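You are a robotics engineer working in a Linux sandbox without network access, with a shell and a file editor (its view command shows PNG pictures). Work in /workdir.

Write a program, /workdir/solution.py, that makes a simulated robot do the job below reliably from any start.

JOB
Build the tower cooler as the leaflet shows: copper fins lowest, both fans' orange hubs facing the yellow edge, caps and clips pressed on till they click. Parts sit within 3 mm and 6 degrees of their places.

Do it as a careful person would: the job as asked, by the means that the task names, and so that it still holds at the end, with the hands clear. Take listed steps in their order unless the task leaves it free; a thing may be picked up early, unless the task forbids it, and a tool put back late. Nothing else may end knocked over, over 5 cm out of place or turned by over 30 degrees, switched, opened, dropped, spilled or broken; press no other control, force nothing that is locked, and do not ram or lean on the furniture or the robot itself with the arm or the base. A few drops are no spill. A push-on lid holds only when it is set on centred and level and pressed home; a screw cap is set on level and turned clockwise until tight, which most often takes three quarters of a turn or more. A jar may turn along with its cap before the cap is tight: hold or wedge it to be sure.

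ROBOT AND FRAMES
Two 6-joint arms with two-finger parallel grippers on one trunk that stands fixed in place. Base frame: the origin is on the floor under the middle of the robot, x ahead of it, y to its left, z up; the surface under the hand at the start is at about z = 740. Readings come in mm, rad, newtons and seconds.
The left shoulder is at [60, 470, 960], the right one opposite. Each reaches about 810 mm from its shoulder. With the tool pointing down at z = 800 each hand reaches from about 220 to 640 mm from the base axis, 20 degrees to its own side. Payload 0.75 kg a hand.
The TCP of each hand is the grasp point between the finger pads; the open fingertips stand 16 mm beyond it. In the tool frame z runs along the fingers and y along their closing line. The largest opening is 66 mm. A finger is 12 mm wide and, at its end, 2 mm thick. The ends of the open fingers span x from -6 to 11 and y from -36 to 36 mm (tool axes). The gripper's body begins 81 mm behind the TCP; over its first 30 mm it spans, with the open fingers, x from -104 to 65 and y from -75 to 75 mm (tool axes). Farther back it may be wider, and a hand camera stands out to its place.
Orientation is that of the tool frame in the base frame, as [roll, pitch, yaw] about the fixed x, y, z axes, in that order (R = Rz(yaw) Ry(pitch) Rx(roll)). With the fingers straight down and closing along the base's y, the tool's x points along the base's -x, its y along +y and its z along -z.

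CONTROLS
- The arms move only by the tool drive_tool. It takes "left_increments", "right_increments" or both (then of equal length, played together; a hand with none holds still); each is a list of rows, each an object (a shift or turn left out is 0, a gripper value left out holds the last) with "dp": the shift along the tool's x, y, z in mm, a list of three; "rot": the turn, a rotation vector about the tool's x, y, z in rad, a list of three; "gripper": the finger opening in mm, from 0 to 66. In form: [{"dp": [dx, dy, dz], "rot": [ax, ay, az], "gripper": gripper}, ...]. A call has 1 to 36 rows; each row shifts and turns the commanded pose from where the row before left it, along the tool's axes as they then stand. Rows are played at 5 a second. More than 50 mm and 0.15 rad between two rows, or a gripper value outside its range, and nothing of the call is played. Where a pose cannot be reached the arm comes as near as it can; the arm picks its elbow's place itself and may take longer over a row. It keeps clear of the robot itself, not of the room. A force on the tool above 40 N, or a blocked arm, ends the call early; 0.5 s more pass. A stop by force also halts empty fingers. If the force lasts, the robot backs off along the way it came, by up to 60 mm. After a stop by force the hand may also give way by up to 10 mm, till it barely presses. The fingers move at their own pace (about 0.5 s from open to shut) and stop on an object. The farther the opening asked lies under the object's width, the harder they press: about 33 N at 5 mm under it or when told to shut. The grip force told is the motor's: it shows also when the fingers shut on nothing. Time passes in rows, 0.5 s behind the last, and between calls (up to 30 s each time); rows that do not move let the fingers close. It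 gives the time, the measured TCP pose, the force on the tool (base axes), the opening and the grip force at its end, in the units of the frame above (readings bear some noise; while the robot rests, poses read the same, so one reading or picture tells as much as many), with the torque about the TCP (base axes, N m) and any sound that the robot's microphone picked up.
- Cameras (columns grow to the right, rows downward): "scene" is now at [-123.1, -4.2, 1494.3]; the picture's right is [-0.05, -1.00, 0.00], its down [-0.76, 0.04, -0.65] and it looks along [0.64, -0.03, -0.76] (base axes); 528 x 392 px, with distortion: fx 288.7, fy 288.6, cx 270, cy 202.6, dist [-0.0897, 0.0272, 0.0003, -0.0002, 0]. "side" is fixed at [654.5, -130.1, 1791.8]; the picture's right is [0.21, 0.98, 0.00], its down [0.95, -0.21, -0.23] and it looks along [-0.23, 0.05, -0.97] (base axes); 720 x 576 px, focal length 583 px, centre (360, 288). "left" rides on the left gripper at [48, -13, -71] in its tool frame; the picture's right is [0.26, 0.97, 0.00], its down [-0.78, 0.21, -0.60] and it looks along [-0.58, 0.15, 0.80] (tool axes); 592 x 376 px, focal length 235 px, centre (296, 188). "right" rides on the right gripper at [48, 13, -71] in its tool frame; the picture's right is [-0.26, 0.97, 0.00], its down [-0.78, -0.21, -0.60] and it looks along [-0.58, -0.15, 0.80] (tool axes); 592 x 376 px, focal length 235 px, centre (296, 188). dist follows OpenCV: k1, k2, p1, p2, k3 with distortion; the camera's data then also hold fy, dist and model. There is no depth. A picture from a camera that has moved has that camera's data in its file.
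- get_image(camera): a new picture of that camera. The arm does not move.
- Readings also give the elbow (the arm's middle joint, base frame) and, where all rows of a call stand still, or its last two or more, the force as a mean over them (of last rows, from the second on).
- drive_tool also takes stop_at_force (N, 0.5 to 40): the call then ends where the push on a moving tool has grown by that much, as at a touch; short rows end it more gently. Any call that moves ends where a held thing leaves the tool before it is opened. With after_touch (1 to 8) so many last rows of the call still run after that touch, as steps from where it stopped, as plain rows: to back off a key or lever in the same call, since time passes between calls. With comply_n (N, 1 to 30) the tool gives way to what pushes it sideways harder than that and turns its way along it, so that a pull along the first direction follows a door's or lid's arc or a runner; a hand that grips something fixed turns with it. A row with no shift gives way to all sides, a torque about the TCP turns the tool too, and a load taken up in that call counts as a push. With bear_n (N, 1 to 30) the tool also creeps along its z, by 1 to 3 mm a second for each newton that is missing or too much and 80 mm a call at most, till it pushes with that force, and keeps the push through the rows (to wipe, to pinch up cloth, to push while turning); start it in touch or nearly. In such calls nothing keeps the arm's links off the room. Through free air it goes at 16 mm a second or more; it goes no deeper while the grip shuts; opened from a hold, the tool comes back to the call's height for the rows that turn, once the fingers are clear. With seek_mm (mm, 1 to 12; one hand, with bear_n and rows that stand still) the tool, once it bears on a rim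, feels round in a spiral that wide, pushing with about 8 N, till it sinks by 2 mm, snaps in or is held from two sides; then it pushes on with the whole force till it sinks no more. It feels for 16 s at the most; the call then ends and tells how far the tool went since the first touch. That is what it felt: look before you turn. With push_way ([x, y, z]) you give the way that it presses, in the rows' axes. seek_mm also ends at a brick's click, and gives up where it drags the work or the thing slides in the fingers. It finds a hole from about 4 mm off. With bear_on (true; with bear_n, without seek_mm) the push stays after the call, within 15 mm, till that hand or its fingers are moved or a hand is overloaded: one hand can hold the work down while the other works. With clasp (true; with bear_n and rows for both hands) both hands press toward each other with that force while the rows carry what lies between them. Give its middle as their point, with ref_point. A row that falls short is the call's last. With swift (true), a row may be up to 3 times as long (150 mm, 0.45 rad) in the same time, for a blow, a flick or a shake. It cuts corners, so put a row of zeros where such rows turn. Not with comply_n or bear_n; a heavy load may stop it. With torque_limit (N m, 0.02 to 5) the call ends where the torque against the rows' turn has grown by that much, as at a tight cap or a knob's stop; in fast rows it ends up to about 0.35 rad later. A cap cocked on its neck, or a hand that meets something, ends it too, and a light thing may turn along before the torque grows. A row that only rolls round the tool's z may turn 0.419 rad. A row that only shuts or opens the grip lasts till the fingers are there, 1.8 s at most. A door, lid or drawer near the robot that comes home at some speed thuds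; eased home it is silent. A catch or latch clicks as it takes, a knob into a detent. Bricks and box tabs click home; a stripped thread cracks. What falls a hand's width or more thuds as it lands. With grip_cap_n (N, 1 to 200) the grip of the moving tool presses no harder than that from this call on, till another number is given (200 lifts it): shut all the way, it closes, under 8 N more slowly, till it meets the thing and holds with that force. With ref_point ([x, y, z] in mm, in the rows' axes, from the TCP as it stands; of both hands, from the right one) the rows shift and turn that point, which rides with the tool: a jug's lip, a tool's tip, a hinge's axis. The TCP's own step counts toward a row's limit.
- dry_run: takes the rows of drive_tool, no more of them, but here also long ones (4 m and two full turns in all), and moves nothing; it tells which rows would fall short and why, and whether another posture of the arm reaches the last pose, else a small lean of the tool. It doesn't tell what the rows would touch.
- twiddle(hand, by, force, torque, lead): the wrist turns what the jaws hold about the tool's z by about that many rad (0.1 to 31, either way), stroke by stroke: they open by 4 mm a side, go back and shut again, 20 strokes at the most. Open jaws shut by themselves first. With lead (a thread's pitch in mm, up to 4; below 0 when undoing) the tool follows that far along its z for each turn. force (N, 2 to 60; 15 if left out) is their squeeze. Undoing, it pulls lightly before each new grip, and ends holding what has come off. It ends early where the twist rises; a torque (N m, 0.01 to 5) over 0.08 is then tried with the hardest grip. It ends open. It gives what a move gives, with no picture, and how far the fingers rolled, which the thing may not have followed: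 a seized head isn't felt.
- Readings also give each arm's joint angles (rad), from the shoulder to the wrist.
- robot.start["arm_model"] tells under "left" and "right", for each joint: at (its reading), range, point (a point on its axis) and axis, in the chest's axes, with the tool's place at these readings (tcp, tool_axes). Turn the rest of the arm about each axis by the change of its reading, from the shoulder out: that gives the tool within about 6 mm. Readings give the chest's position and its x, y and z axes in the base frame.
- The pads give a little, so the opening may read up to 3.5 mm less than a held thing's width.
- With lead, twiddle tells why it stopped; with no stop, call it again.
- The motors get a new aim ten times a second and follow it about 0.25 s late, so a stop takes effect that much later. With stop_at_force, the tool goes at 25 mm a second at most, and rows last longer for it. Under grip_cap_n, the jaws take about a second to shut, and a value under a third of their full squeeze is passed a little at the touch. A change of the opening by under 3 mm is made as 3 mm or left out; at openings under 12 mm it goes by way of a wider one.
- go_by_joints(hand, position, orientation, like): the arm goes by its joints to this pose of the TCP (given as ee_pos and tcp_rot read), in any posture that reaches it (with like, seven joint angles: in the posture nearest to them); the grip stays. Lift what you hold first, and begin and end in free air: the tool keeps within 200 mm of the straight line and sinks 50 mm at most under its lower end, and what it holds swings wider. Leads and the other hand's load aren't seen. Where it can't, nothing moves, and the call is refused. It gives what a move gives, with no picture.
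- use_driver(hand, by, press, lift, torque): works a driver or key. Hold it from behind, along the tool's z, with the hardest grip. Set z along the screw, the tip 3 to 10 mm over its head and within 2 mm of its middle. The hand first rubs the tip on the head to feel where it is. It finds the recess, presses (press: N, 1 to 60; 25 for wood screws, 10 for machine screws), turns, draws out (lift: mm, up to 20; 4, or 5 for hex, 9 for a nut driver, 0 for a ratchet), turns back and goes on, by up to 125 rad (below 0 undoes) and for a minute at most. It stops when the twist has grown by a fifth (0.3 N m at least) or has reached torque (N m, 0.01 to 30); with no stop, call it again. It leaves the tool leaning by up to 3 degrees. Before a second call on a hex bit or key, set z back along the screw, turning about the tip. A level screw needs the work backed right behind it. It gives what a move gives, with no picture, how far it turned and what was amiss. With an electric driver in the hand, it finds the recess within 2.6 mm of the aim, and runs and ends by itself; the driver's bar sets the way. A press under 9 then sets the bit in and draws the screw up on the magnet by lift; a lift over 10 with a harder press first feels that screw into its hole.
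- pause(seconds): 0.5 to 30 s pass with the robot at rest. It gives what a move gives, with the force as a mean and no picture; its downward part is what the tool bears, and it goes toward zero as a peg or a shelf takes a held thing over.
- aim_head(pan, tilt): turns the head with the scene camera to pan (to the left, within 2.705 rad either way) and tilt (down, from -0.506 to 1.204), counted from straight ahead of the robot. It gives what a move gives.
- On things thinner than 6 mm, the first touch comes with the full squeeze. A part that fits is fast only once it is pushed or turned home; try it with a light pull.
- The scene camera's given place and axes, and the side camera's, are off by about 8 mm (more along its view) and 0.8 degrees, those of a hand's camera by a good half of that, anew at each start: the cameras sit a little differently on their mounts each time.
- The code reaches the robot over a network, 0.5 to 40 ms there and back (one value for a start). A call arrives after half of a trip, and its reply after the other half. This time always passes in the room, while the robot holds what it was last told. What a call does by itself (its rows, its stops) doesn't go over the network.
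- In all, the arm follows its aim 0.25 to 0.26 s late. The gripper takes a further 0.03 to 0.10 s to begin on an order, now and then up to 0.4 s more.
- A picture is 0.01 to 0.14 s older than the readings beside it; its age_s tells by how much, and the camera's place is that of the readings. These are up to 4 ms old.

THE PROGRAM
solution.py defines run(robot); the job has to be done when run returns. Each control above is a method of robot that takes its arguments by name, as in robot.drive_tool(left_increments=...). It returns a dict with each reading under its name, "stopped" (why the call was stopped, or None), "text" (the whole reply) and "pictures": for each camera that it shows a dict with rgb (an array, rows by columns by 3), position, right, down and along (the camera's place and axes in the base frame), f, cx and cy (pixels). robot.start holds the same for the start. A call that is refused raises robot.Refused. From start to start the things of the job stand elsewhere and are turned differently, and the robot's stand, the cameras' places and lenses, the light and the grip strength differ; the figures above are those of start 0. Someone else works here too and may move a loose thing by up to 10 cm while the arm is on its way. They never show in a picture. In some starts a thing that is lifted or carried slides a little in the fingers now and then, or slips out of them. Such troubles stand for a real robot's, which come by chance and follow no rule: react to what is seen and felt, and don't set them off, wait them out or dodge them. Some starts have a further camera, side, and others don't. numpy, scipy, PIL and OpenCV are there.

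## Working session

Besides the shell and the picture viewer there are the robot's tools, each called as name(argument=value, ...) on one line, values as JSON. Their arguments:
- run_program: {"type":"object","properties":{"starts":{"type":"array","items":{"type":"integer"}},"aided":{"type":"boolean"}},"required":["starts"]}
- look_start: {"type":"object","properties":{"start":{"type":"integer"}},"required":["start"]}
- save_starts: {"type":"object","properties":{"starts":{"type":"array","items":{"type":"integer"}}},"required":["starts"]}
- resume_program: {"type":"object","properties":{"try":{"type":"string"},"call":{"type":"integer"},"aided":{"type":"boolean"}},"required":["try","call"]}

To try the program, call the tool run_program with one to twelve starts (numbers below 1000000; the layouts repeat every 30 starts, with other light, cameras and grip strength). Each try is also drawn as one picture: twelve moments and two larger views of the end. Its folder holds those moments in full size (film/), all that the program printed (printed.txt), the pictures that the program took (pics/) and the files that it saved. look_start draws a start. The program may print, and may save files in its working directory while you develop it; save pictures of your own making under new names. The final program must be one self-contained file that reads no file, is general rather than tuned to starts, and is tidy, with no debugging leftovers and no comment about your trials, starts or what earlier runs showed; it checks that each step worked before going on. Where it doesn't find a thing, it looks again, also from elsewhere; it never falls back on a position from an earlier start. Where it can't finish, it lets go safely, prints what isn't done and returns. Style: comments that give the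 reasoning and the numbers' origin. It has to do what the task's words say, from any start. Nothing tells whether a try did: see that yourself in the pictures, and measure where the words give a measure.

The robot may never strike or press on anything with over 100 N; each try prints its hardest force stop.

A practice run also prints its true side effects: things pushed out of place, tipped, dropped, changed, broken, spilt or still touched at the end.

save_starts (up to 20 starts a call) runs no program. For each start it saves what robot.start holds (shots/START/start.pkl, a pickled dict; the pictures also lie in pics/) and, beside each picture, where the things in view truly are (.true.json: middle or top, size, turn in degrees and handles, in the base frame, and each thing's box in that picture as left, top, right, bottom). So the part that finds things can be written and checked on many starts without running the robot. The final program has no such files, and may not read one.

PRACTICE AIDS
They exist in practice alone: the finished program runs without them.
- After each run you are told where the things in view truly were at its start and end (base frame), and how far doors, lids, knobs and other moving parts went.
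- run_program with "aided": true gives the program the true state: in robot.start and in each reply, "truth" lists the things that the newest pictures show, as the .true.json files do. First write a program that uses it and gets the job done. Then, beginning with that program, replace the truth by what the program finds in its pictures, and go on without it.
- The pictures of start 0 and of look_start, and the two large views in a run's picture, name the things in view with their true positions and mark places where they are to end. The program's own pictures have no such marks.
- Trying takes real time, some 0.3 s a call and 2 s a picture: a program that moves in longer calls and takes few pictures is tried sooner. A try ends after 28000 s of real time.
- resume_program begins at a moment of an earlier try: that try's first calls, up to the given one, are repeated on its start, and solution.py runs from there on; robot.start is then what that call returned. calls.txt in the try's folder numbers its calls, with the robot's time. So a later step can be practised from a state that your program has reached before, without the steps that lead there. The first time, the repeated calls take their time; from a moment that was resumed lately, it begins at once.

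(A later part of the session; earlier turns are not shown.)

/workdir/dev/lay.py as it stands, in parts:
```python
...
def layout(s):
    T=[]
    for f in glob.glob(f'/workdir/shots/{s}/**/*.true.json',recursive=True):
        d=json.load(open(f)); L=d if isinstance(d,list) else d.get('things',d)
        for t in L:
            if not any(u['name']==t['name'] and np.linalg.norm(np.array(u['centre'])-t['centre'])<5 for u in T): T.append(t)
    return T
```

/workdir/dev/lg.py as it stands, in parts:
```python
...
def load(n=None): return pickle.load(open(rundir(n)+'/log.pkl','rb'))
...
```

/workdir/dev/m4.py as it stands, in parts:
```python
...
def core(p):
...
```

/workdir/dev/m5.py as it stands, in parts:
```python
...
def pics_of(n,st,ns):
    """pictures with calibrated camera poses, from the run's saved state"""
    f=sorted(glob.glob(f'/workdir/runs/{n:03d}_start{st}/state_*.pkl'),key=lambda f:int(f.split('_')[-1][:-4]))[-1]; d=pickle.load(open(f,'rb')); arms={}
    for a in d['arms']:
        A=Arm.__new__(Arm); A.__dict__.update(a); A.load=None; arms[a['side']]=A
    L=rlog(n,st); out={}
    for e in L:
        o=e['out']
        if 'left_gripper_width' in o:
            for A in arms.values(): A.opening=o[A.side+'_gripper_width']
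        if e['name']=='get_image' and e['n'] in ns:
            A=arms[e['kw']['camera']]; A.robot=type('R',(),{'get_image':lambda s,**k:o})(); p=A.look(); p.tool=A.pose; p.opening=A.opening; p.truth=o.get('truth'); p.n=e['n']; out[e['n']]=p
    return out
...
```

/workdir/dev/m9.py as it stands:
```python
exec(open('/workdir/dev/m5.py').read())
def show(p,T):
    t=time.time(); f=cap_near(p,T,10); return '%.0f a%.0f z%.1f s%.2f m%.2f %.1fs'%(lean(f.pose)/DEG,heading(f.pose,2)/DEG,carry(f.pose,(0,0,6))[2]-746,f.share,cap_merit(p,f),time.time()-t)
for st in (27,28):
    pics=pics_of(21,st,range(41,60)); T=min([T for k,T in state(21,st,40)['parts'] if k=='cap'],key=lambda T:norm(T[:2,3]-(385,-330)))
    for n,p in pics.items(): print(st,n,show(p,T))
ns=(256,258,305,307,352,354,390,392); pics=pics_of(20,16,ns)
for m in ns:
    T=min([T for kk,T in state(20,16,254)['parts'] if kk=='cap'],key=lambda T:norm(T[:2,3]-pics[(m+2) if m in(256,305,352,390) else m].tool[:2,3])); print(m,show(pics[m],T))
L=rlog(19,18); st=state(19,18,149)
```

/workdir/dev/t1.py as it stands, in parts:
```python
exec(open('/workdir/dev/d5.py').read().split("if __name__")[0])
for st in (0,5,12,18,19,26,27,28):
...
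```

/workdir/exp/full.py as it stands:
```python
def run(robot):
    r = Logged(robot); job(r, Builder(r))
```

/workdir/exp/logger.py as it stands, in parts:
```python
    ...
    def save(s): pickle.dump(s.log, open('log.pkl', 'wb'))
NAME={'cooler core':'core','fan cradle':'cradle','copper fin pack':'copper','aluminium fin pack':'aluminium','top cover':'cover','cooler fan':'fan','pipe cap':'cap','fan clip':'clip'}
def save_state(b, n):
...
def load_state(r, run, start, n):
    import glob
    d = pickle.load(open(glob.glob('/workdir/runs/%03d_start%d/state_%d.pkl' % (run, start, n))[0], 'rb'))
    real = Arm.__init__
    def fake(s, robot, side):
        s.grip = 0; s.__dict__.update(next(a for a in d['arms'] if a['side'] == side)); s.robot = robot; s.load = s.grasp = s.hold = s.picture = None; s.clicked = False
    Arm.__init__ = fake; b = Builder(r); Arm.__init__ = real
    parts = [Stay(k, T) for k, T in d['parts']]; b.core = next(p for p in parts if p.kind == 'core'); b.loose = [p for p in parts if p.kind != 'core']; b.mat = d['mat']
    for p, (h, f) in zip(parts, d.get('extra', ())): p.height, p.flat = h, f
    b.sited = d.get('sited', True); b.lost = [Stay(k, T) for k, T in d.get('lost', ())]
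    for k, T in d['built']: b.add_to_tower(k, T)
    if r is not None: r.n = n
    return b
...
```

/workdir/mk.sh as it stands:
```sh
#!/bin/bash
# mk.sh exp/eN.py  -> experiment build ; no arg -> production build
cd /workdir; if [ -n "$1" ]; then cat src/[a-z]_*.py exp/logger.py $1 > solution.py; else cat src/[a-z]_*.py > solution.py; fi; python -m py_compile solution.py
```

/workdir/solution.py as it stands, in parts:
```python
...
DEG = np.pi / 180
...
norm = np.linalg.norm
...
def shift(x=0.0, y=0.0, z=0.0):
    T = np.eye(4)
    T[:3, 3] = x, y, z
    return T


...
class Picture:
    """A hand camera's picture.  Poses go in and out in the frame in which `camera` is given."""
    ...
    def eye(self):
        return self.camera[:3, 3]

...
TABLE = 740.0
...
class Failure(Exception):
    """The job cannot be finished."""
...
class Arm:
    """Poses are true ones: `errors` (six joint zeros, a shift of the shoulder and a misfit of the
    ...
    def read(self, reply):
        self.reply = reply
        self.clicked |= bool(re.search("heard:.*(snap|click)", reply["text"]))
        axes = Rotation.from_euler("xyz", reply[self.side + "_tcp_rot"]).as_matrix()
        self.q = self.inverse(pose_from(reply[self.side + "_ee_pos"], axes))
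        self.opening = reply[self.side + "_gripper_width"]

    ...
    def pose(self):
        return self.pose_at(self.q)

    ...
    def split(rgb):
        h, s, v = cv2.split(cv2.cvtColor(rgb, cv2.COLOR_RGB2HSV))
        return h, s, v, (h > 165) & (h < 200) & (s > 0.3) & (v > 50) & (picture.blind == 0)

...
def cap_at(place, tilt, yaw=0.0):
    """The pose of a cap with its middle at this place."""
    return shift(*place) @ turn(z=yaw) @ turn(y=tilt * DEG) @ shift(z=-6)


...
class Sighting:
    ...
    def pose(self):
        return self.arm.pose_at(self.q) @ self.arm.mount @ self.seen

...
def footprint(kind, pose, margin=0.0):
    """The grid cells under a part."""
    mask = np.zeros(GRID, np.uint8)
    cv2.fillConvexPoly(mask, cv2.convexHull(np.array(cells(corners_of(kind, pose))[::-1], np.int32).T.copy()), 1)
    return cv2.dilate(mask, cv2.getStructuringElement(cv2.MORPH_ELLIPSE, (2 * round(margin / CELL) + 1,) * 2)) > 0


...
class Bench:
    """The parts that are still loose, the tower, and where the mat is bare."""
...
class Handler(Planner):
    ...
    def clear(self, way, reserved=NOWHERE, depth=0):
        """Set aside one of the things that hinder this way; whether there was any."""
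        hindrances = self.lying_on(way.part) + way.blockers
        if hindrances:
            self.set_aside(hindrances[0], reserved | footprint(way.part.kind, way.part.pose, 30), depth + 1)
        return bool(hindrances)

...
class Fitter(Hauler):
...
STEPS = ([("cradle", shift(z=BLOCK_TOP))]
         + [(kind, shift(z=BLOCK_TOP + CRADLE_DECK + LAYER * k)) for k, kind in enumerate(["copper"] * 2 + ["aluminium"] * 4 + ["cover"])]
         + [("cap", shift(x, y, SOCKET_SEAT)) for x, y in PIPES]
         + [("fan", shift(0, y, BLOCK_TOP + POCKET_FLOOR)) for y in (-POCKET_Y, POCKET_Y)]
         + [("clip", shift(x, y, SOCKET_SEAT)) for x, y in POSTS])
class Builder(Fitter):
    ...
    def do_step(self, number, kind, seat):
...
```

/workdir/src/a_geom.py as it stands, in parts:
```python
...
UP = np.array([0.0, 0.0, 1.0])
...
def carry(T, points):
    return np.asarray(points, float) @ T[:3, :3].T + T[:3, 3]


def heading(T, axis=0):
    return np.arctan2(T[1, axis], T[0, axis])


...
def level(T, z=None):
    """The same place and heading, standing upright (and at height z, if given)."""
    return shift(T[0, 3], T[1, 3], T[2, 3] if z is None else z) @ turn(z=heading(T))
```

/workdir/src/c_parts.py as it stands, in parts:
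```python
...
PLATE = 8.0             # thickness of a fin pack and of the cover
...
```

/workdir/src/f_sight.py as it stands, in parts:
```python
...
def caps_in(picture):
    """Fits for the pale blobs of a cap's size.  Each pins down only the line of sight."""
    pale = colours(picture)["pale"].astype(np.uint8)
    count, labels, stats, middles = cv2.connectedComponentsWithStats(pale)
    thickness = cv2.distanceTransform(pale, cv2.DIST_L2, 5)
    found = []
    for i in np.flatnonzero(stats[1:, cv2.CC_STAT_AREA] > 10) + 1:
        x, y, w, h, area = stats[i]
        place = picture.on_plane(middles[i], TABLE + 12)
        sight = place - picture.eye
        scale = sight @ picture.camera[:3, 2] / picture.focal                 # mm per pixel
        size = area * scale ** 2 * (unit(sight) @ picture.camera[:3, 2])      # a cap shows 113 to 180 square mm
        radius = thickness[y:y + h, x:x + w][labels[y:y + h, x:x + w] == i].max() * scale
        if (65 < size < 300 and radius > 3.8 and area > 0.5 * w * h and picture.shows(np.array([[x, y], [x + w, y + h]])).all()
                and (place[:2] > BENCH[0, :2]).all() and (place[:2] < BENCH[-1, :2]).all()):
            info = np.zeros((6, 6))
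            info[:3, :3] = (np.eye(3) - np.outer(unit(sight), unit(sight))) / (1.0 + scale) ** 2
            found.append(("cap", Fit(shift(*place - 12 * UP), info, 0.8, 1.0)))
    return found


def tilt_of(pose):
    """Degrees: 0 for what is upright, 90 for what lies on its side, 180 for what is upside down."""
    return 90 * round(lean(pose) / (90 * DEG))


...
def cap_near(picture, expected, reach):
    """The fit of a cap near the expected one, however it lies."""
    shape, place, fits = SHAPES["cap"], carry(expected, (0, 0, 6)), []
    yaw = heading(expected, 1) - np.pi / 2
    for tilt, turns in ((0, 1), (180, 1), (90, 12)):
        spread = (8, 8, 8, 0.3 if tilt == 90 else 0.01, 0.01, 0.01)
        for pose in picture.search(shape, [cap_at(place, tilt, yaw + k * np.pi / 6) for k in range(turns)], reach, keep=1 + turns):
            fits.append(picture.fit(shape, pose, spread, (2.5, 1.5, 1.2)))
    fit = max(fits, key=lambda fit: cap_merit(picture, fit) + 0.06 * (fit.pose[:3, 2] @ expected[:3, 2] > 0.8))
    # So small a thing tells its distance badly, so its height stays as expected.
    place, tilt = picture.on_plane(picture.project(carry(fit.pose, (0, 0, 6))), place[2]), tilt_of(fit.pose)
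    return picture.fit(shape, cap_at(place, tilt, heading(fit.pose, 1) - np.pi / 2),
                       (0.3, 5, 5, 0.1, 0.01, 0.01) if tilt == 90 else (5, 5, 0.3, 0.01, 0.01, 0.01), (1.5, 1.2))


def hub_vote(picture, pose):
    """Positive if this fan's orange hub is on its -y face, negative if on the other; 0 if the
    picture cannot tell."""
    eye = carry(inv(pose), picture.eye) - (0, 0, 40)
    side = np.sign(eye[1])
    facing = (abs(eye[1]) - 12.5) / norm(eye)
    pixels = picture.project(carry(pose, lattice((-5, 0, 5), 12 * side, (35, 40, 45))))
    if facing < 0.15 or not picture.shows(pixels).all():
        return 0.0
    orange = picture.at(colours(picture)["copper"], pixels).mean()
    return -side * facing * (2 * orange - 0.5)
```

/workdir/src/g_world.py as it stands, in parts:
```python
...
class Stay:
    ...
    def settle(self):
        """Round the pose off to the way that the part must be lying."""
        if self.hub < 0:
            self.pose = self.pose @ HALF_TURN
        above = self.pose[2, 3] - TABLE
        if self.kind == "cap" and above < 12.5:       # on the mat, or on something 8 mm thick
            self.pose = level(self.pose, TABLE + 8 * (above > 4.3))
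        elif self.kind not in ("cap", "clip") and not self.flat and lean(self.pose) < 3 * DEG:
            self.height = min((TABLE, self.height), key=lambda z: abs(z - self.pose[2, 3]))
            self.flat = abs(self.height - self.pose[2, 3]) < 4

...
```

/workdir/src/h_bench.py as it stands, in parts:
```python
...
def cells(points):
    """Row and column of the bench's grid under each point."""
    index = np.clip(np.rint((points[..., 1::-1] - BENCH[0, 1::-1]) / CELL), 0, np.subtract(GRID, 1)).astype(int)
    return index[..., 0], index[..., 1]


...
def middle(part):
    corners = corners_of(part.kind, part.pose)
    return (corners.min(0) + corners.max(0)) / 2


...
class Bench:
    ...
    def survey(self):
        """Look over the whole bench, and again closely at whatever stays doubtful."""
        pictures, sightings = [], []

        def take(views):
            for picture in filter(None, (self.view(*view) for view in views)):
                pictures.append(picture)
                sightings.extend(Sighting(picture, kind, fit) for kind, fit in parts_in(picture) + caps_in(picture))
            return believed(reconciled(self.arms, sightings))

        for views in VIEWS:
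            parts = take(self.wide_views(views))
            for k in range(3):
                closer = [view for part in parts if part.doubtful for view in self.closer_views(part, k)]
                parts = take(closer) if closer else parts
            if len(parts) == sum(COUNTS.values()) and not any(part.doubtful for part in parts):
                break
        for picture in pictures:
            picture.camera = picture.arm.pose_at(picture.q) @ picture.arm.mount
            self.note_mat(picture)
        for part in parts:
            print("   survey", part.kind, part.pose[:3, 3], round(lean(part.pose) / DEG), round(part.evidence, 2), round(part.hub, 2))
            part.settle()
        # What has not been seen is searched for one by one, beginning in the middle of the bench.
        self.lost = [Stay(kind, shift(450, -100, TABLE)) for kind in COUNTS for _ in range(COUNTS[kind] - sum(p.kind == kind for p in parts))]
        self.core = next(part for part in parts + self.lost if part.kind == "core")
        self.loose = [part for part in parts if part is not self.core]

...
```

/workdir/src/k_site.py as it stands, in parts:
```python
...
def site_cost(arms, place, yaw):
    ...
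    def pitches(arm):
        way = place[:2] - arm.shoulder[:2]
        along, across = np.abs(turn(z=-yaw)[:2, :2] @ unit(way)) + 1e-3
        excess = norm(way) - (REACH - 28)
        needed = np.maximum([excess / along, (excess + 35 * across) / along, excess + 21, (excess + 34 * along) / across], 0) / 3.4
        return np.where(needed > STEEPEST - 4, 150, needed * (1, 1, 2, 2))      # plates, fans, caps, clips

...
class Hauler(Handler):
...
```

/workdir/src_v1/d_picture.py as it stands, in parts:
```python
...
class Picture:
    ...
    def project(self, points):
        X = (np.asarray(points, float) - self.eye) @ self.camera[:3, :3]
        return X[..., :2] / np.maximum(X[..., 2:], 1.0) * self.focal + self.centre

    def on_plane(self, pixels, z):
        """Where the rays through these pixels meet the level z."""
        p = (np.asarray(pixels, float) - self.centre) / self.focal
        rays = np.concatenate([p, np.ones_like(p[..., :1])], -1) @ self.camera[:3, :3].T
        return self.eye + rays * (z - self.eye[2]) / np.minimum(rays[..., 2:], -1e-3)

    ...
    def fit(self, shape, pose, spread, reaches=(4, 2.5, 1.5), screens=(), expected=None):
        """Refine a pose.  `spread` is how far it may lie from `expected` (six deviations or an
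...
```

```bash
cd /workdir; sed -i 's/needed > STEEPEST - 4/needed > max(GENTLE) - 4/' src/k_site.py
cat > dev/undef.py <<'E'
import symtable,builtins,sys,ast,re
src=open('/workdir/solution.py').read(); t=symtable.symtable(src,'s','exec')
top={s.get_name() for s in t.get_symbols() if s.is_assigned() or s.is_imported() or s.is_namespace()}
def walk(t):
    for s in t.get_symbols():
        if s.is_global() and s.is_referenced() and s.get_name() not in top and not hasattr(builtins,s.get_name()): print('UNDEFINED',s.get_name(),'in',t.get_name())
    for c in t.get_children(): walk(c)
walk(t)
T=ast.parse(src); defined={n.name for n in ast.walk(T) if isinstance(n,ast.FunctionDef)}|{n.attr for n in ast.walk(T) if isinstance(n,ast.Attribute) and isinstance(n.ctx,ast.Store)}
for n in ast.walk(T):
    if isinstance(n,ast.Attribute) and isinstance(n.value,ast.Name) and n.value.id in('self','arm','part','giver','taker','picture','core') and n.attr not in defined: print('ATTR',n.value.id,n.attr,n.lineno)
if '-u' in sys.argv:
    for name in sorted(top|defined):
        if len(re.findall(r'\b'+name+r'\b',src))<2: print('UNUSED',name)
E
echo 'python dev/undef.py' >> mk.sh
cat > dev/sim.py <<'E'
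"""planning-only dry run of the job from saved survey states"""
import sys,os,glob,time,pickle,traceback
os.chdir('/tmp')
for f in sorted(glob.glob('/workdir/src/[a-y]_*.py'))+['/workdir/exp/logger.py']: exec(compile(open(f).read(),f,'exec'))
sys.path.insert(0,'/workdir/dev'); from lay import layout
V='-v' in sys.argv; LOG=[]
def print(*a):
    if V: builtins.print(*a)
W=[0]
def follow(s,path,grip=None,free=True):
    s.q=path[-1]
    if grip is not None: s.opening=s.grip=grip
def set_grip(s,o): s.grip=o; s.opening=o or (s.hold.width if s.load else W[0])
BL=dict(rgb=np.zeros((376,592,3),np.uint8),f=235,cx=296,cy=188); P0=Picture(BL,np.eye(4))
def look(s):
    p=copy.copy(P0); p.camera=s.pose@s.mount; return p
Arm.follow,Arm.set_grip,Arm.look=follow,set_grip,look
Bench.look=lambda s,a:a.look(); Bench.measure=lambda s,*a,**k:True
def rl(s,a): a.picture=a.look(); return a.picture
Handler.regard_load=rl; Fitter.vantage=lambda s,a,T,p:T
rf=Handler.reach_for
def reach_for(s,arm,part,grip,above=20):
    W[0]=grip.hold.width; LOG.append('%s%s%s%s'%(arm.side[0].upper(),part.kind[:3],'%+d'%round(grip.pitch/DEG) if grip.pitch else '','s%d'%round(grip.skew/DEG) if grip.skew else '')); return rf(s,arm,part,grip,above)
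Handler.reach_for=reach_for
pt=Handler.put
def put(s,*a): LOG[-1]+='_'; pt(s,*a)
Handler.put=put
ho=Handler.hand_over
def hand_over(s,*a): W[0]=10; LOG[-1]+='>'; ho(s,*a)
Handler.hand_over=hand_over
def haul(s,arm,grip,place):
    s.reach_for(arm,s.core,grip,97); s.mat|=footprint('core',s.core.pose,12); LOG[-1]+='w%d:%d'%(grip.hold.width,norm((place-s.core.pose[:3,3])[:2])); s.core.pose=shift(*(place-s.core.pose[:3,3])[:2])@s.core.pose; arm.set_grip(30)
Hauler.haul=haul
def push(s,arm,*a): arm.clicked=True
Fitter.push=push; Fitter.over_seat=lambda s,a,k,seat:s.core.pose@seat
def first_state(st):
    for d in sorted(glob.glob('/workdir/runs/*_start%d'%st))[::-1]:
        n=int(d.split('/')[-1][:3]); fs=sorted(int(f.split('_')[-1][:-4]) for f in glob.glob(d+'/state_*.pkl'))
        if fs and n>=13 and not pickle.load(open(d+'/state_%d.pkl'%fs[0],'rb'))['built']: return n,fs[0]
for st in [int(a) for a in sys.argv[1:] if a[0]!='-']:
    if not first_state(st): continue
    n,k=first_state(st); b=load_state(None,n,st,k); b.sited=False; LOG.clear(); t=time.process_time()
    for p in b.loose:
        if p.kind=='cap':
            tr=min((t for t in layout(st%30) if t['name']=='pipe cap'),key=lambda t:norm(np.array(t['centre'][:2])-p.pose[:2,3]))
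            if tr['tilt']>80: p.pose=cap_at((*p.pose[:2,3],TABLE+6),90,float(os.environ.get('CY',0))*DEG)
    b.recover=lambda: (_ for _ in ()).throw(Failure('trouble'))
    def pr(*a):
        if V or str(a[0]).startswith(('Once','no grip')): builtins.print('   ',*a)
    print=pr
    try:
        for k,(kind,seat) in enumerate(STEPS): b.do_step(k,kind,seat)
    except Failure as e: LOG.append('FAIL %s'%e)
    except Exception: traceback.print_exc()
    builtins.print(st,'%.0fs'%(time.process_time()-t),b.core.pose[:2,3].round(),' '.join(LOG))
E
./mk.sh exp/full.py; python dev/sim.py 16 18 29 5 27 28
```

```text
16 0s [369. -22.] 
18 0s [376.  15.] 
29 0s [413. -25.] 
5 0s [383.  84.] 
27 0s [547.  19.] 
28 0s [501.  58.] Traceback (most recent call last):
  File "/workdir/dev/sim.py", line 52, in <module>
    for k,(kind,seat) in enumerate(STEPS): b.do_step(k,kind,seat)
                                           ~~~~~~~~~^^^^^^^^^^^^^
  File "/workdir/src/m_job.py", line 97, in do_step
    self.site_core()
    ~~~~~~~~~~~~~~^^
  File "/workdir/src/k_site.py", line 129, in site_core
    for cost, grip, near in self.picks(arm, self.core, limit=40):
                            ~~~~~~~~~~^^^^^^^^^^^^^^^^^^^^^^^^^^
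  File "/workdir/src/i_plan.py", line 139, in picks
    under = [p for p in self.loose if p is not part and lies_on(part, p)] + [self.core] * (part.pose[2, 3] > TABLE + 20)
                                                                            ~~~~~~~~~~~~^~~~~~~~~~~~~~~~~~~~~~~~~~~~~~~~
TypeError: can't multiply sequence by non-int of type 'numpy.bool'
Traceback (most recent call last):
  File "/workdir/dev/sim.py", line 52, in <module>
    for k,(kind,seat) in enumerate(STEPS): b.do_step(k,kind,seat)
                                           ~~~~~~~~~^^^^^^^^^^^^^
  File "/workdir/src/m_job.py", line 97, in do_step
    self.site_core()
    ~~~~~~~~~~~~~~^^
  File "/workdir/src/k_site.py", line 129, in site_core
    for cost, grip, near in self.picks(arm, self.core, limit=40):
                            ~~~~~~~~~~^^^^^^^^^^^^^^^^^^^^^^^^^^
  File "/workdir/src/i_plan.py", line 139, in picks
    under = [p for p in self.loose if p is not part and lies_on(part, p)] + [self.core] * (part.pose[2, 3] > TABLE + 20)
                                                                            ~~~~~~~~~~~~^~~~~~~~~~~~~~~~~~~~~~~~~~~~~~~~
TypeError: can't multiply sequence by non-int of type 'numpy.bool'
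Traceback (most recent call last):
  File "/workdir/dev/sim.py", line 52, in <module>
    for k,(kind,seat) in enumerate(STEPS): b.do_step(k,kind,seat)
                                           ~~~~~~~~~^^^^^^^^^^^^^
  File "/workdir/src/m_job.py", line 97, in do_step
    self.site_core()
    ~~~~~~~~~~~~~~^^
  File "/workdir/src/k_site.py", line 129, in site_core
    for cost, grip, near in self.picks(arm, self.core, limit=40):
                            ~~~~~~~~~~^^^^^^^^^^^^^^^^^^^^^^^^^^
  File "/workdir/src/i_plan.py", line 139, in picks
    under = [p for p in self.loose if p is not part and lies_on(part, p)] + [self.core] * (part.pose[2, 3] > TABLE + 20)
                                                                            ~~~~~~~~~~~~^~~~~~~~~~~~~~~~~~~~~~~~~~~~~~~~
TypeError: can't multiply sequence by non-int of type 'numpy.bool'
Traceback (most recent call last):
  File "/workdir/dev/sim.py", line 52, in <module>
    for k,(kind,seat) in enumerate(STEPS): b.do_step(k,kind,seat)
                                           ~~~~~~~~~^^^^^^^^^^^^^
  File "/workdir/src/m_job.py", line 97, in do_step
    self.site_core()
    ~~~~~~~~~~~~~~^^
  File "/workdir/src/k_site.py", line 129, in site_core
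    for cost, grip, near in self.picks(arm, self.core, limit=40):
                            ~~~~~~~~~~^^^^^^^^^^^^^^^^^^^^^^^^^^
  File "/workdir/src/i_plan.py", line 139, in picks
    under = [p for p in self.loose if p is not part and lies_on(part, p)] + [self.core] * (part.pose[2, 3] > TABLE + 20)
                                                                            ~~~~~~~~~~~~^~~~~~~~~~~~~~~~~~~~~~~~~~~~~~~~
TypeError: can't multiply sequence by non-int of type 'numpy.bool'
Traceback (most recent call last):
  File "/workdir/dev/sim.py", line 52, in <module>
    for k,(kind,seat) in enumerate(STEPS): b.do_step(k,kind,seat)
                                           ~~~~~~~~~^^^^^^^^^^^^^
  File "/workdir/src/m_job.py", line 97, in do_step
    self.site_core()
    ~~~~~~~~~~~~~~^^
  File "/workdir/src/k_site.py", line 129, in site_core
    for cost, grip, near in self.picks(arm, self.core, limit=40):
                            ~~~~~~~~~~^^^^^^^^^^^^^^^^^^^^^^^^^^
  File "/workdir/src/i_plan.py", line 139, in picks
    under = [p for p in self.loose if p is not part and lies_on(part, p)] + [self.core] * (part.pose[2, 3] > TABLE + 20)
                                                                            ~~~~~~~~~~~~^~~~~~~~~~~~~~~~~~~~~~~~~~~~~~~~
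TypeError: can't multiply sequence by non-int of type 'numpy.bool'
Traceback (most recent call last):
  File "/workdir/dev/sim.py", line 52, in <module>
    for k,(kind,seat) in enumerate(STEPS): b.do_step(k,kind,seat)
                                           ~~~~~~~~~^^^^^^^^^^^^^
  File "/workdir/src/m_job.py", line 97, in do_step
    self.site_core()
    ~~~~~~~~~~~~~~^^
  File "/workdir/src/k_site.py", line 129, in site_core
    for cost, grip, near in self.picks(arm, self.core, limit=40):
                            ~~~~~~~~~~^^^^^^^^^^^^^^^^^^^^^^^^^^
  File "/workdir/src/i_plan.py", line 139, in picks
    under = [p for p in self.loose if p is not part and lies_on(part, p)] + [self.core] * (part.pose[2, 3] > TABLE + 20)
                                                                            ~~~~~~~~~~~~^~~~~~~~~~~~~~~~~~~~~~~~~~~~~~~~
TypeError: can't multiply sequence by non-int of type 'numpy.bool'
```

```bash
cd /workdir; sed -i 's/\[self.core\] \* (part.pose\[2, 3\] > TABLE + 20)/[self.core] * int(part.pose[2, 3] > TABLE + 20)/' src/i_plan.py
sed -i "s/except Exception: traceback.print_exc()/except Exception: builtins.print(traceback.format_exc()[-500:]); break/" dev/sim.py
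python dev/sim.py 16 18 29 5 27 28; grep -h "survey c[al][pi]" runs/022_*/debug.txt
```

```text
^^^^^^^^^^^^^^^^^^
  File "/workdir/src/j_skills.py", line 54, in reach_for
    print("   pick", part.kind, arm.side, "pitch %.0f skew %.0f" % (grip.pitch / DEG, grip.skew / DEG), "miss", miss[:3], "width", arm.opening, grip.hold.width, arm.reply[arm.side + "_grasp_force"])
                                                                                                                                                                 ^^^^^^^^^
AttributeError: 'Arm' object has no attribute 'reply'

  40    survey clip [ 400.05 -323.59  754.86] 92 1.37 0.0
  40    survey clip [ 654.62 -380.38  747.18] 95 1.29 0.0
  40    survey cap [ 611.89 -155.56  740.38] 0 2.0 0.0
  40    survey cap [ 564.44 -185.65  739.46] 0 1.25 0.0
  40    survey cap [ 326.25 -337.83  746.58] 0 1.0 0.0
  40    survey cap [ 542.92 -381.02  737.09] 0 1.0 0.0
  40    survey clip [ 455.67 -379.88  748.5 ] 93 1.75 0.0
  40    survey clip [ 298.76 -331.54  745.44] 94 1.44 0.0
  40    survey cap [ 573.28 -126.55  738.24] 0 2.25 0.0
  40    survey cap [ 667.36 -265.85  743.73] 0 1.75 0.0
  40    survey cap [ 479.89 -113.12  737.52] 0 1.5 0.0
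  40    survey cap [611.37  46.93 741.62] 0 0.75 0.0
  49    survey clip [ 603.87 -395.94  743.76] 89 1.27 0.0
  49    survey clip [ 265.85 -349.46  747.21] 94 0.86 0.0
  49    survey cap [ 528.97 -174.86  738.8 ] 0 1.75 0.0
  49    survey cap [532.59 -12.73 743.59] 0 1.25 0.0
  49    survey cap [543.18 -40.33 742.56] 0 1.25 0.0
  49    survey cap [ 439.25 -438.05  738.78] 0 1.0 0.0
  45    survey clip [ 617.9  -301.74  743.79] 91 1.53 0.0
  45    survey clip [ 285.5  -180.2   751.98] 88 1.3 0.0
  45    survey cap [435.94 -50.96 738.1 ] 0 2.0 0.0
  45    survey cap [601.85 -42.98 736.93] 0 2.0 0.0
  45    survey cap [436.53 -18.59 737.9 ] 0 1.75 0.0
  45    survey cap [559.88  50.18 737.05] 0 1.5 0.0
```

```bash
cd /workdir; python - <<'E'
def sub(f,a,b,n=1):
    s=open(f).read(); assert s.count(a)>=1,(f,a); open(f,'w').write(s.replace(a,b) if n==0 else s.replace(a,b,n))
sub('src/f_sight.py','place - 12 * UP','place - 10 * UP')
sub('src/g_world.py','8 * (above > 4.3)','8 * (above > 3.8)')
s=open('src/f_sight.py').read()
a=s.index('    # So small a thing'); b=s.index('def hub_vote')
s=s[:a]+'''    # So small a thing tells its distance badly, but it rests as expected, on the mat, or on a plate 8 mm thick.
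    pixel, tilt, yaw = picture.project(carry(fit.pose, (0, 0, 6))), tilt_of(fit.pose), heading(fit.pose, 1) - np.pi / 2
    spread = (0.3, 5, 5, 0.1, 0.01, 0.01) if tilt == 90 else (5, 5, 0.3, 0.01, 0.01, 0.01)
    fits = [picture.fit(shape, cap_at(picture.on_plane(pixel, z), tilt, yaw), spread, (1.5, 1.2)) for z in (place[2], TABLE + 6, TABLE + 14)]
    print("   heights", [round(fit.share, 2) for fit in fits], round(place[2] - TABLE - 6))
    return max(fits, key=lambda fit: fit.share + 0.04 * (fit is fits[0]))


'''+s[b:]
open('src/f_sight.py','w').write(s)
sub('dev/sim.py',"W[0]=grip.hold.width; LOG","arm.reply={arm.side+'_grasp_force':0}; W[0]=grip.hold.width; LOG")
E
python dev/m9.py 2>&1 | paste - - ; python dev/sim.py 16 18 29 5 27 28
```

```text
   heights [0.76, 0.73, 0.64] 1	27 42 90 a175 z1.1 s0.76 m0.80 0.2s
   heights [0.73, 0.75, 0.62] 1	27 44 90 a175 z1.1 s0.73 m0.77 0.2s
   heights [0.66, 0.65, 0.48] 1	27 46 90 a-5 z1.1 s0.66 m0.69 0.2s
   heights [0.8, 0.8, 0.75] 1	27 48 89 a175 z1.1 s0.80 m0.83 0.2s
   heights [0.68, 0.68, 0.45] 1	27 51 90 a-5 z1.0 s0.68 m0.71 0.2s
   heights [0.74, 0.74, 0.66] 1	28 42 89 a-70 z1.4 s0.74 m0.78 0.2s
   heights [0.72, 0.69, 0.58] 1	28 44 90 a-69 z1.3 s0.72 m0.75 0.2s
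   heights [0.69, 0.67, 0.67] 1	28 46 90 a-161 z1.4 s0.69 m0.66 0.2s
   heights [0.78, 0.77, 0.6] 1	28 48 90 a-70 z1.3 s0.78 m0.81 0.2s
   heights [0.8, 0.78, 0.78] 1	28 51 90 a-70 z1.4 s0.80 m0.84 0.2s
   heights [0.85, 0.76, 0.85] 8	256 0 a64 z7.8 s0.85 m0.95 0.2s
   heights [0.87, 0.52, 0.88] 8	258 0 a35 z7.9 s0.87 m0.97 0.2s
   heights [0.86, 0.86, 0.78] 1	305 0 a5 z0.6 s0.86 m0.96 0.2s
   heights [0.84, 0.84, 0.55] 1	307 0 a10 z0.6 s0.84 m0.93 0.2s
   heights [0.78, 0.78, 0.7] 3	352 0 a57 z2.7 s0.78 m0.88 0.2s
   heights [0.86, 0.86, 0.6] 3	354 0 a-27 z2.6 s0.86 m0.96 0.2s
   heights [0.83, 0.82, 0.76] 3	390 0 a15 z3.0 s0.83 m0.93 0.2s
   heights [0.86, 0.88, 0.51] 3	392 0 a-95 z2.9 s0.86 m0.96 0.2s
16 5s [313.   2.] Lcorw39:70 Rcorw39:40 Rcra Lcop Lcop Lalu Lalu Lalu Lalu Rcov Rcap Rcap Rcap Rcap+22 Rfan+15 Lfan+15_ Lfan Rcli> Rcli+8>
    Once more, as no way to set the cap aside.
18 4s [333.  -4.] Lcorw39:29 Rcor+15w39:49 Rcra Lcop Lcop Lalu Lalu Lalu Lalu FAIL trouble
    Once more, as no way to set the cap aside.
29 6s [336.  -3.] Rcra_ Rcorw39:60 Lcor+15w39:80 Rcra Lcop Lcop Lalu Lalu Lalu Lalu FAIL trouble
5 13s [327.   4.] Rcra+8_ Lcorw39:10 Rcor+22w39:99 Rcra+8 Lcop Lcop Lalu Lalu Lalu Lalu Rcli_ Rcov Rcap Rcap+8 Lcap+22 Rcap+35_ Rcap Rfan Rfan Rcli> Rcli+15>
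27 6s [330.  -8.] Rcra_ Rcov_ Rcli_ Rcor+45w6:210 Lcor+40w40:139 Rcra Lcop Lcop Lalu Lalu Lalu Lalu Rcov Rcap Rcap Rcap+22 Rfan_ Rcap-40_ Rcap Rfan-10 Rfan+22 Rcli> Rcli>
28 9s [339.  -3.] Rcra_ Rcor+45w6:10 Lcor+15w39:110 Rcor+29w39:150 Rcra Lcop Lcop Lalu Lalu Lalu Lalu Rcap+15_ Rcov+15 Rcap Rcap Rcap Rcap_ Rfan_ Rcap+40_ Rcap Rfan Rfan Rcli> Rcli+29_ Rcli>
```

```bash
cd /workdir; python - <<'E'
def sub(f,a,b,n=1):
    s=open(f).read(); assert s.count(a)>=1,(f,a); open(f,'w').write(s.replace(a,b) if n==0 else s.replace(a,b,n))
sub('src/h_bench.py','''            part.settle()
        # What''','''            part.settle()
            if part.kind == "cap" and any(p.kind == "cover" and footprint(p.kind, p.pose)[cells(middle(part))] for p in parts):
                part.pose = level(part.pose, TABLE + PLATE)
        # What''')
sub('dev/sim.py',"            if tr['tilt']>80:","            p.pose[2,3]=max(740,tr['foot_top_z'][0])\n            if tr['tilt']>80:")
E
python dev/sim.py 18 29; ./mk.sh exp/full.py
```

```text
18 12s [333.  -4.] Lcorw39:29 Rcor+15w39:49 Rcra Lcop Lcop Lalu Lalu Lalu Lalu Rcap+22_ Rcov+29s24_ Rcov Rcap Rcap Rcap+15 Lcap+40_ Lcap Rfan+35_ Rfan Rfan+29_ Rfan+8 Rcli> Rcli>
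29 13s [336.  -3.] Rcra_ Rcorw39:60 Lcor+15w39:80 Rcra Lcop Lcop Lalu Lalu Lalu Lalu Rcap+29_ Rcap+22_ Rcov+40_ Rcov Rcap Rcap Rcap Rcap Rfan Rfan Rcli> Rcli>
```

run_program(starts=[16,18,29,5], aided=true)

```text
start 16: the program ran to its end; ended at 813 s after 602 calls; force stops 0; side effects: none; picture: runs/023_start16/film.png
truly, at the start (base frame, mm): cooler core middle [365.0, -26.0, 796.0], turned 139.0 degrees; fan cradle middle [328.0, -188.0, 751.0], turned 11.0 degrees; copper fin pack middle [464.0, 168.0, 759.0], turned -81.0 degrees; copper fin pack middle [520.0, 287.0, 759.0], turned -81.0 degrees; aluminium fin pack middle [372.0, 263.0, 759.0], turned -81.0 degrees; aluminium fin pack middle [538.0, 180.0, 759.0], turned -81.0 degrees; aluminium fin pack middle [390.0, 156.0, 759.0], turned -81.0 degrees; aluminium fin pack middle [446.0, 275.0, 759.0], turned -81.0 degrees; top cover middle [454.0, -160.0, 744.0], turned -178.0 degrees; cooler fan middle [552.0, -277.0, 780.0], turned -43.0 degrees; cooler fan middle [537.0, 56.0, 780.0], turned -23.0 degrees; pipe cap middle [608.0, -162.0, 746.0], turned -162.0 degrees; pipe cap middle [535.0, -387.0, 746.0], turned 173.0 degrees; pipe cap middle [559.0, -192.0, 746.0], turned -54.0 degrees; pipe cap middle [319.0, -342.0, 754.0], turned 65.0 degrees; fan clip middle [395.0, -340.0, 754.0], turned -79.0 degrees
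truly, at the end (base frame, mm): cooler core middle [322.0, -4.0, 796.0], turned 137.0 degrees; fan cradle middle [322.0, -4.0, 779.0], turned 137.0 degrees; copper fin pack middle [322.0, -4.0, 788.0], turned -43.0 degrees; copper fin pack middle [322.0, -4.0, 797.0], turned -43.0 degrees; aluminium fin pack middle [322.0, -4.0, 814.0], turned -43.0 degrees; aluminium fin pack middle [322.0, -4.0, 822.0], turned -43.0 degrees; aluminium fin pack middle [322.0, -4.0, 805.0], turned -43.0 degrees; aluminium fin pack middle [321.0, -4.0, 830.0], turned -43.0 degrees; top cover middle [322.0, -4.0, 839.0], turned -43.0 degrees; cooler fan middle [297.0, -30.0, 817.0], turned 137.0 degrees; cooler fan middle [346.0, 22.0, 817.0], turned 137.0 degrees; pipe cap middle [301.0, -2.0, 850.0], turned -138.0 degrees; pipe cap middle [317.0, 16.0, 850.0], turned -140.0 degrees; pipe cap middle [326.0, -24.0, 850.0], turned 2.0 degrees; pipe cap middle [342.0, -7.0, 850.0], turned 98.0 degrees; fan clip middle [347.0, -27.0, 856.0], turned 137.0 degrees
52 left arm stopped: stopped in row 6 (left hand): the held thing left the tool; the commande
416 A cap is on its rod but was not heard to click.
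602 built 16 cpu 40

start 18: the program ran to its end; ended at 1476 s after 1100 calls; force stops 1, the hardest at 40 N; side effects: none; picture: runs/023_start18/film.png
truly, at the start (base frame, mm): cooler core middle [380.0, 10.0, 796.0], turned 2.0 degrees; fan cradle middle [357.0, -134.0, 751.0], turned 97.0 degrees; copper fin pack middle [502.0, 204.0, 759.0], turned -104.0 degrees; copper fin pack middle [601.0, 291.0, 759.0], turned -104.0 degrees; aluminium fin pack middle [455.0, 327.0, 759.0], turned -104.0 degrees; aluminium fin pack middle [575.0, 186.0, 759.0], turned -104.0 degrees; aluminium fin pack middle [429.0, 222.0, 759.0], turned -104.0 degrees; aluminium fin pack middle [528.0, 309.0, 759.0], turned -104.0 degrees; top cover middle [678.0, -308.0, 744.0], turned 131.0 degrees; cooler fan middle [642.0, -133.0, 780.0], turned -156.0 degrees; cooler fan middle [568.0, -10.0, 780.0], turned -160.0 degrees; pipe cap middle [667.0, -275.0, 754.0], turned 30.0 degrees; pipe cap middle [576.0, -134.0, 746.0], turned -103.0 degrees; pipe cap middle [482.0, -120.0, 746.0], turned -153.0 degrees; pipe cap middle [618.0, 38.0, 746.0], turned -175.0 degrees; fan clip middle [464.0, -379.0, 750.0], turned -59.0 degrees
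truly, at the end (base frame, mm): cooler core middle [351.0, -25.0, 796.0], turned -34.0 degrees; fan cradle middle [351.0, -25.0, 779.0], turned -34.0 degrees; copper fin pack middle [351.0, -25.0, 788.0], turned -34.0 degrees; copper fin pack middle [351.0, -25.0, 797.0], turned -34.0 degrees; aluminium fin pack middle [351.0, -25.0, 814.0], turned -34.0 degrees; aluminium fin pack middle [351.0, -25.0, 830.0], turned -34.0 degrees; aluminium fin pack middle [351.0, -25.0, 805.0], turned -34.0 degrees; aluminium fin pack middle [351.0, -25.0, 822.0], turned -34.0 degrees; top cover middle [351.0, -25.0, 839.0], turned 146.0 degrees; cooler fan middle [370.0, 4.0, 817.0], turned -34.0 degrees; cooler fan middle [331.0, -54.0, 817.0], turned -34.0 degrees; pipe cap middle [358.0, -44.0, 850.0], turned 63.0 degrees; pipe cap middle [344.0, -5.0, 850.0], turned -73.0 degrees; pipe cap middle [330.0, -25.0, 850.0], turned -138.0 degrees; pipe cap middle [372.0, -24.0, 850.0], turned -112.0 degrees; fan clip middle [323.0, -5.0, 856.0], turned 145.0 degrees
61 Once more, as the core is not where it was.
76 Once more, as right arm stopped: stopped in row 11 (right hand): the force on the tool pas
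87 right arm stopped: stopped in row 8 (right hand): the held thing left the tool; the comman
118 right arm stopped: stopped in row 8 (right hand): the held thing left the tool; the comman
465 Once more, as something lies where the cap was to go.
470 Once more, as something lies where the cap was to go.
720 Once more, as the fan does not go into its pocket.
820 Once more, as right arm stopped: stopped in row 7 (right hand): the held thing left the to
912 Once more, as the clip does not go onto its rod.
990 Once more, as the clip does not go onto its rod.
1100 built 16 cpu 81

start 29: the program ran to its end; ended at 1024 s after 722 calls; force stops 0; side effects: none; picture: runs/023_start29/film.png
truly, at the start (base frame, mm): cooler core middle [416.0, -22.0, 796.0], turned -104.0 degrees; fan cradle middle [428.0, -186.0, 751.0], turned -180.0 degrees; copper fin pack middle [410.0, 150.0, 759.0], turned -83.0 degrees; copper fin pack middle [472.0, 266.0, 759.0], turned -83.0 degrees; aluminium fin pack middle [323.0, 248.0, 759.0], turned -83.0 degrees; aluminium fin pack middle [485.0, 159.0, 759.0], turned -83.0 degrees; aluminium fin pack middle [336.0, 141.0, 759.0], turned -83.0 degrees; aluminium fin pack middle [397.0, 257.0, 759.0], turned -83.0 degrees; top cover middle [560.0, -26.0, 744.0], turned 7.0 degrees; cooler fan middle [523.0, -271.0, 780.0], turned 73.0 degrees; cooler fan middle [527.0, -378.0, 780.0], turned 75.0 degrees; pipe cap middle [444.0, -435.0, 746.0], turned 101.0 degrees; pipe cap middle [535.0, -9.0, 754.0], turned 178.0 degrees; pipe cap middle [533.0, -171.0, 746.0], turned 172.0 degrees; pipe cap middle [545.0, -36.0, 754.0], turned -113.0 degrees; fan clip middle [281.0, -353.0, 746.0], turned -28.0 degrees
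truly, at the end (base frame, mm): cooler core middle [342.0, -7.0, 796.0], turned -123.0 degrees; fan cradle middle [343.0, -7.0, 779.0], turned -123.0 degrees; copper fin pack middle [342.0, -7.0, 797.0], turned -123.0 degrees; copper fin pack middle [342.0, -7.0, 788.0], turned -123.0 degrees; aluminium fin pack middle [342.0, -7.0, 814.0], turned -123.0 degrees; aluminium fin pack middle [342.0, -7.0, 822.0], turned -123.0 degrees; aluminium fin pack middle [342.0, -7.0, 805.0], turned -123.0 degrees; aluminium fin pack middle [342.0, -7.0, 830.0], turned -123.0 degrees; top cover middle [342.0, -7.0, 839.0], turned 57.0 degrees; cooler fan middle [372.0, -26.0, 817.0], turned -123.0 degrees; cooler fan middle [313.0, 13.0, 817.0], turned -123.0 degrees; pipe cap middle [343.0, -28.0, 850.0], turned 160.0 degrees; pipe cap middle [323.0, -14.0, 850.0], turned -169.0 degrees; pipe cap middle [362.0, 1.0, 850.0], turned -161.0 degrees; pipe cap middle [342.0, 14.0, 850.0], turned -101.0 degrees; fan clip middle [361.0, 21.0, 856.0], turned -123.0 degrees
72 Once more, as the fingers met something beside the core.
81 Once more, as the fingers met something beside the core.
83 Once more, as left arm stopped: stopped in row 9 (left hand): the arm was blocked; the com
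85 Once more, as left arm stopped: stopped in row 5 (left hand): the arm was blocked; the com
87 Once more, as left arm stopped: stopped in row 5 (left hand): the arm was blocked; the com
89 Once more, as left arm stopped: stopped in row 5 (left hand): the arm was blocked; the com
91 Once more, as left arm stopped: stopped in row 1 (left hand): the held thing left the tool
94 Once more, as the core is not where it was.
125 Once more, as the core is not where it was.
160 Once more, as the copper is not where it was.
215 Once more, as the fingers met something beside the copper.
224 Once more, as the fingers met something beside the copper.
397 Once more, as the cover is not where it was.
722 built 16 cpu 65

start 5: the program ran to its end; ended at 1181 s after 901 calls; force stops 0; side effects: none; picture: runs/023_start5/film.png
truly, at the start (base frame, mm): cooler core middle [383.0, 85.0, 796.0], turned -90.0 degrees; fan cradle middle [318.0, -66.0, 751.0], turned -96.0 degrees; copper fin pack middle [508.0, 258.0, 759.0], turned -84.0 degrees; copper fin pack middle [572.0, 373.0, 759.0], turned -84.0 degrees; aluminium fin pack middle [422.0, 358.0, 759.0], turned -84.0 degrees; aluminium fin pack middle [582.0, 266.0, 759.0], turned -84.0 degrees; aluminium fin pack middle [433.0, 250.0, 759.0], turned -84.0 degrees; aluminium fin pack middle [497.0, 365.0, 759.0], turned -84.0 degrees; top cover middle [272.0, -222.0, 744.0], turned -114.0 degrees; cooler fan middle [522.0, -267.0, 780.0], turned -87.0 degrees; cooler fan middle [536.0, -180.0, 780.0], turned 165.0 degrees; pipe cap middle [603.0, -40.0, 746.0], turned -95.0 degrees; pipe cap middle [438.0, -17.0, 746.0], turned -9.0 degrees; pipe cap middle [561.0, 52.0, 746.0], turned 78.0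 degrees; pipe cap middle [437.0, -49.0, 746.0], turned -7.0 degrees; fan clip middle [298.0, -185.0, 752.0], turned 68.0 degrees
truly, at the end (base frame, mm): cooler core middle [326.0, 8.0, 796.0], turned -97.0 degrees; fan cradle middle [327.0, 8.0, 779.0], turned -96.0 degrees; copper fin pack middle [327.0, 8.0, 788.0], turned -96.0 degrees; copper fin pack middle [327.0, 8.0, 797.0], turned -96.0 degrees; aluminium fin pack middle [327.0, 8.0, 822.0], turned -97.0 degrees; aluminium fin pack middle [327.0, 8.0, 814.0], turned -97.0 degrees; aluminium fin pack middle [327.0, 8.0, 805.0], turned -96.0 degrees; aluminium fin pack middle [327.0, 8.0, 830.0], turned -97.0 degrees; top cover middle [327.0, 8.0, 839.0], turned -97.0 degrees; cooler fan middle [362.0, 5.0, 817.0], turned -96.0 degrees; cooler fan middle [292.0, 12.0, 817.0], turned -96.0 degrees; pipe cap middle [336.0, -10.0, 850.0], turned -17.0 degrees; pipe cap middle [312.0, -8.0, 850.0], turned -3.0 degrees; pipe cap middle [340.0, 24.0, 850.0], turned 72.0 degrees; pipe cap middle [316.0, 26.0, 850.0], turned 16.0 degrees; fan clip middle [330.0, 42.0, 856.0], turned -96.0 degrees
92 right arm stopped: stopped in row 8 (right hand): the held thing left the tool; the comman
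426 A cap is on its rod but was not heard to click.
563 Once more, as the fan does not go into its pocket.
679 Once more, as the fan does not go into its pocket.
843 Once more, as the right arm cannot reach a pose.
901 built 16 cpu 62
```

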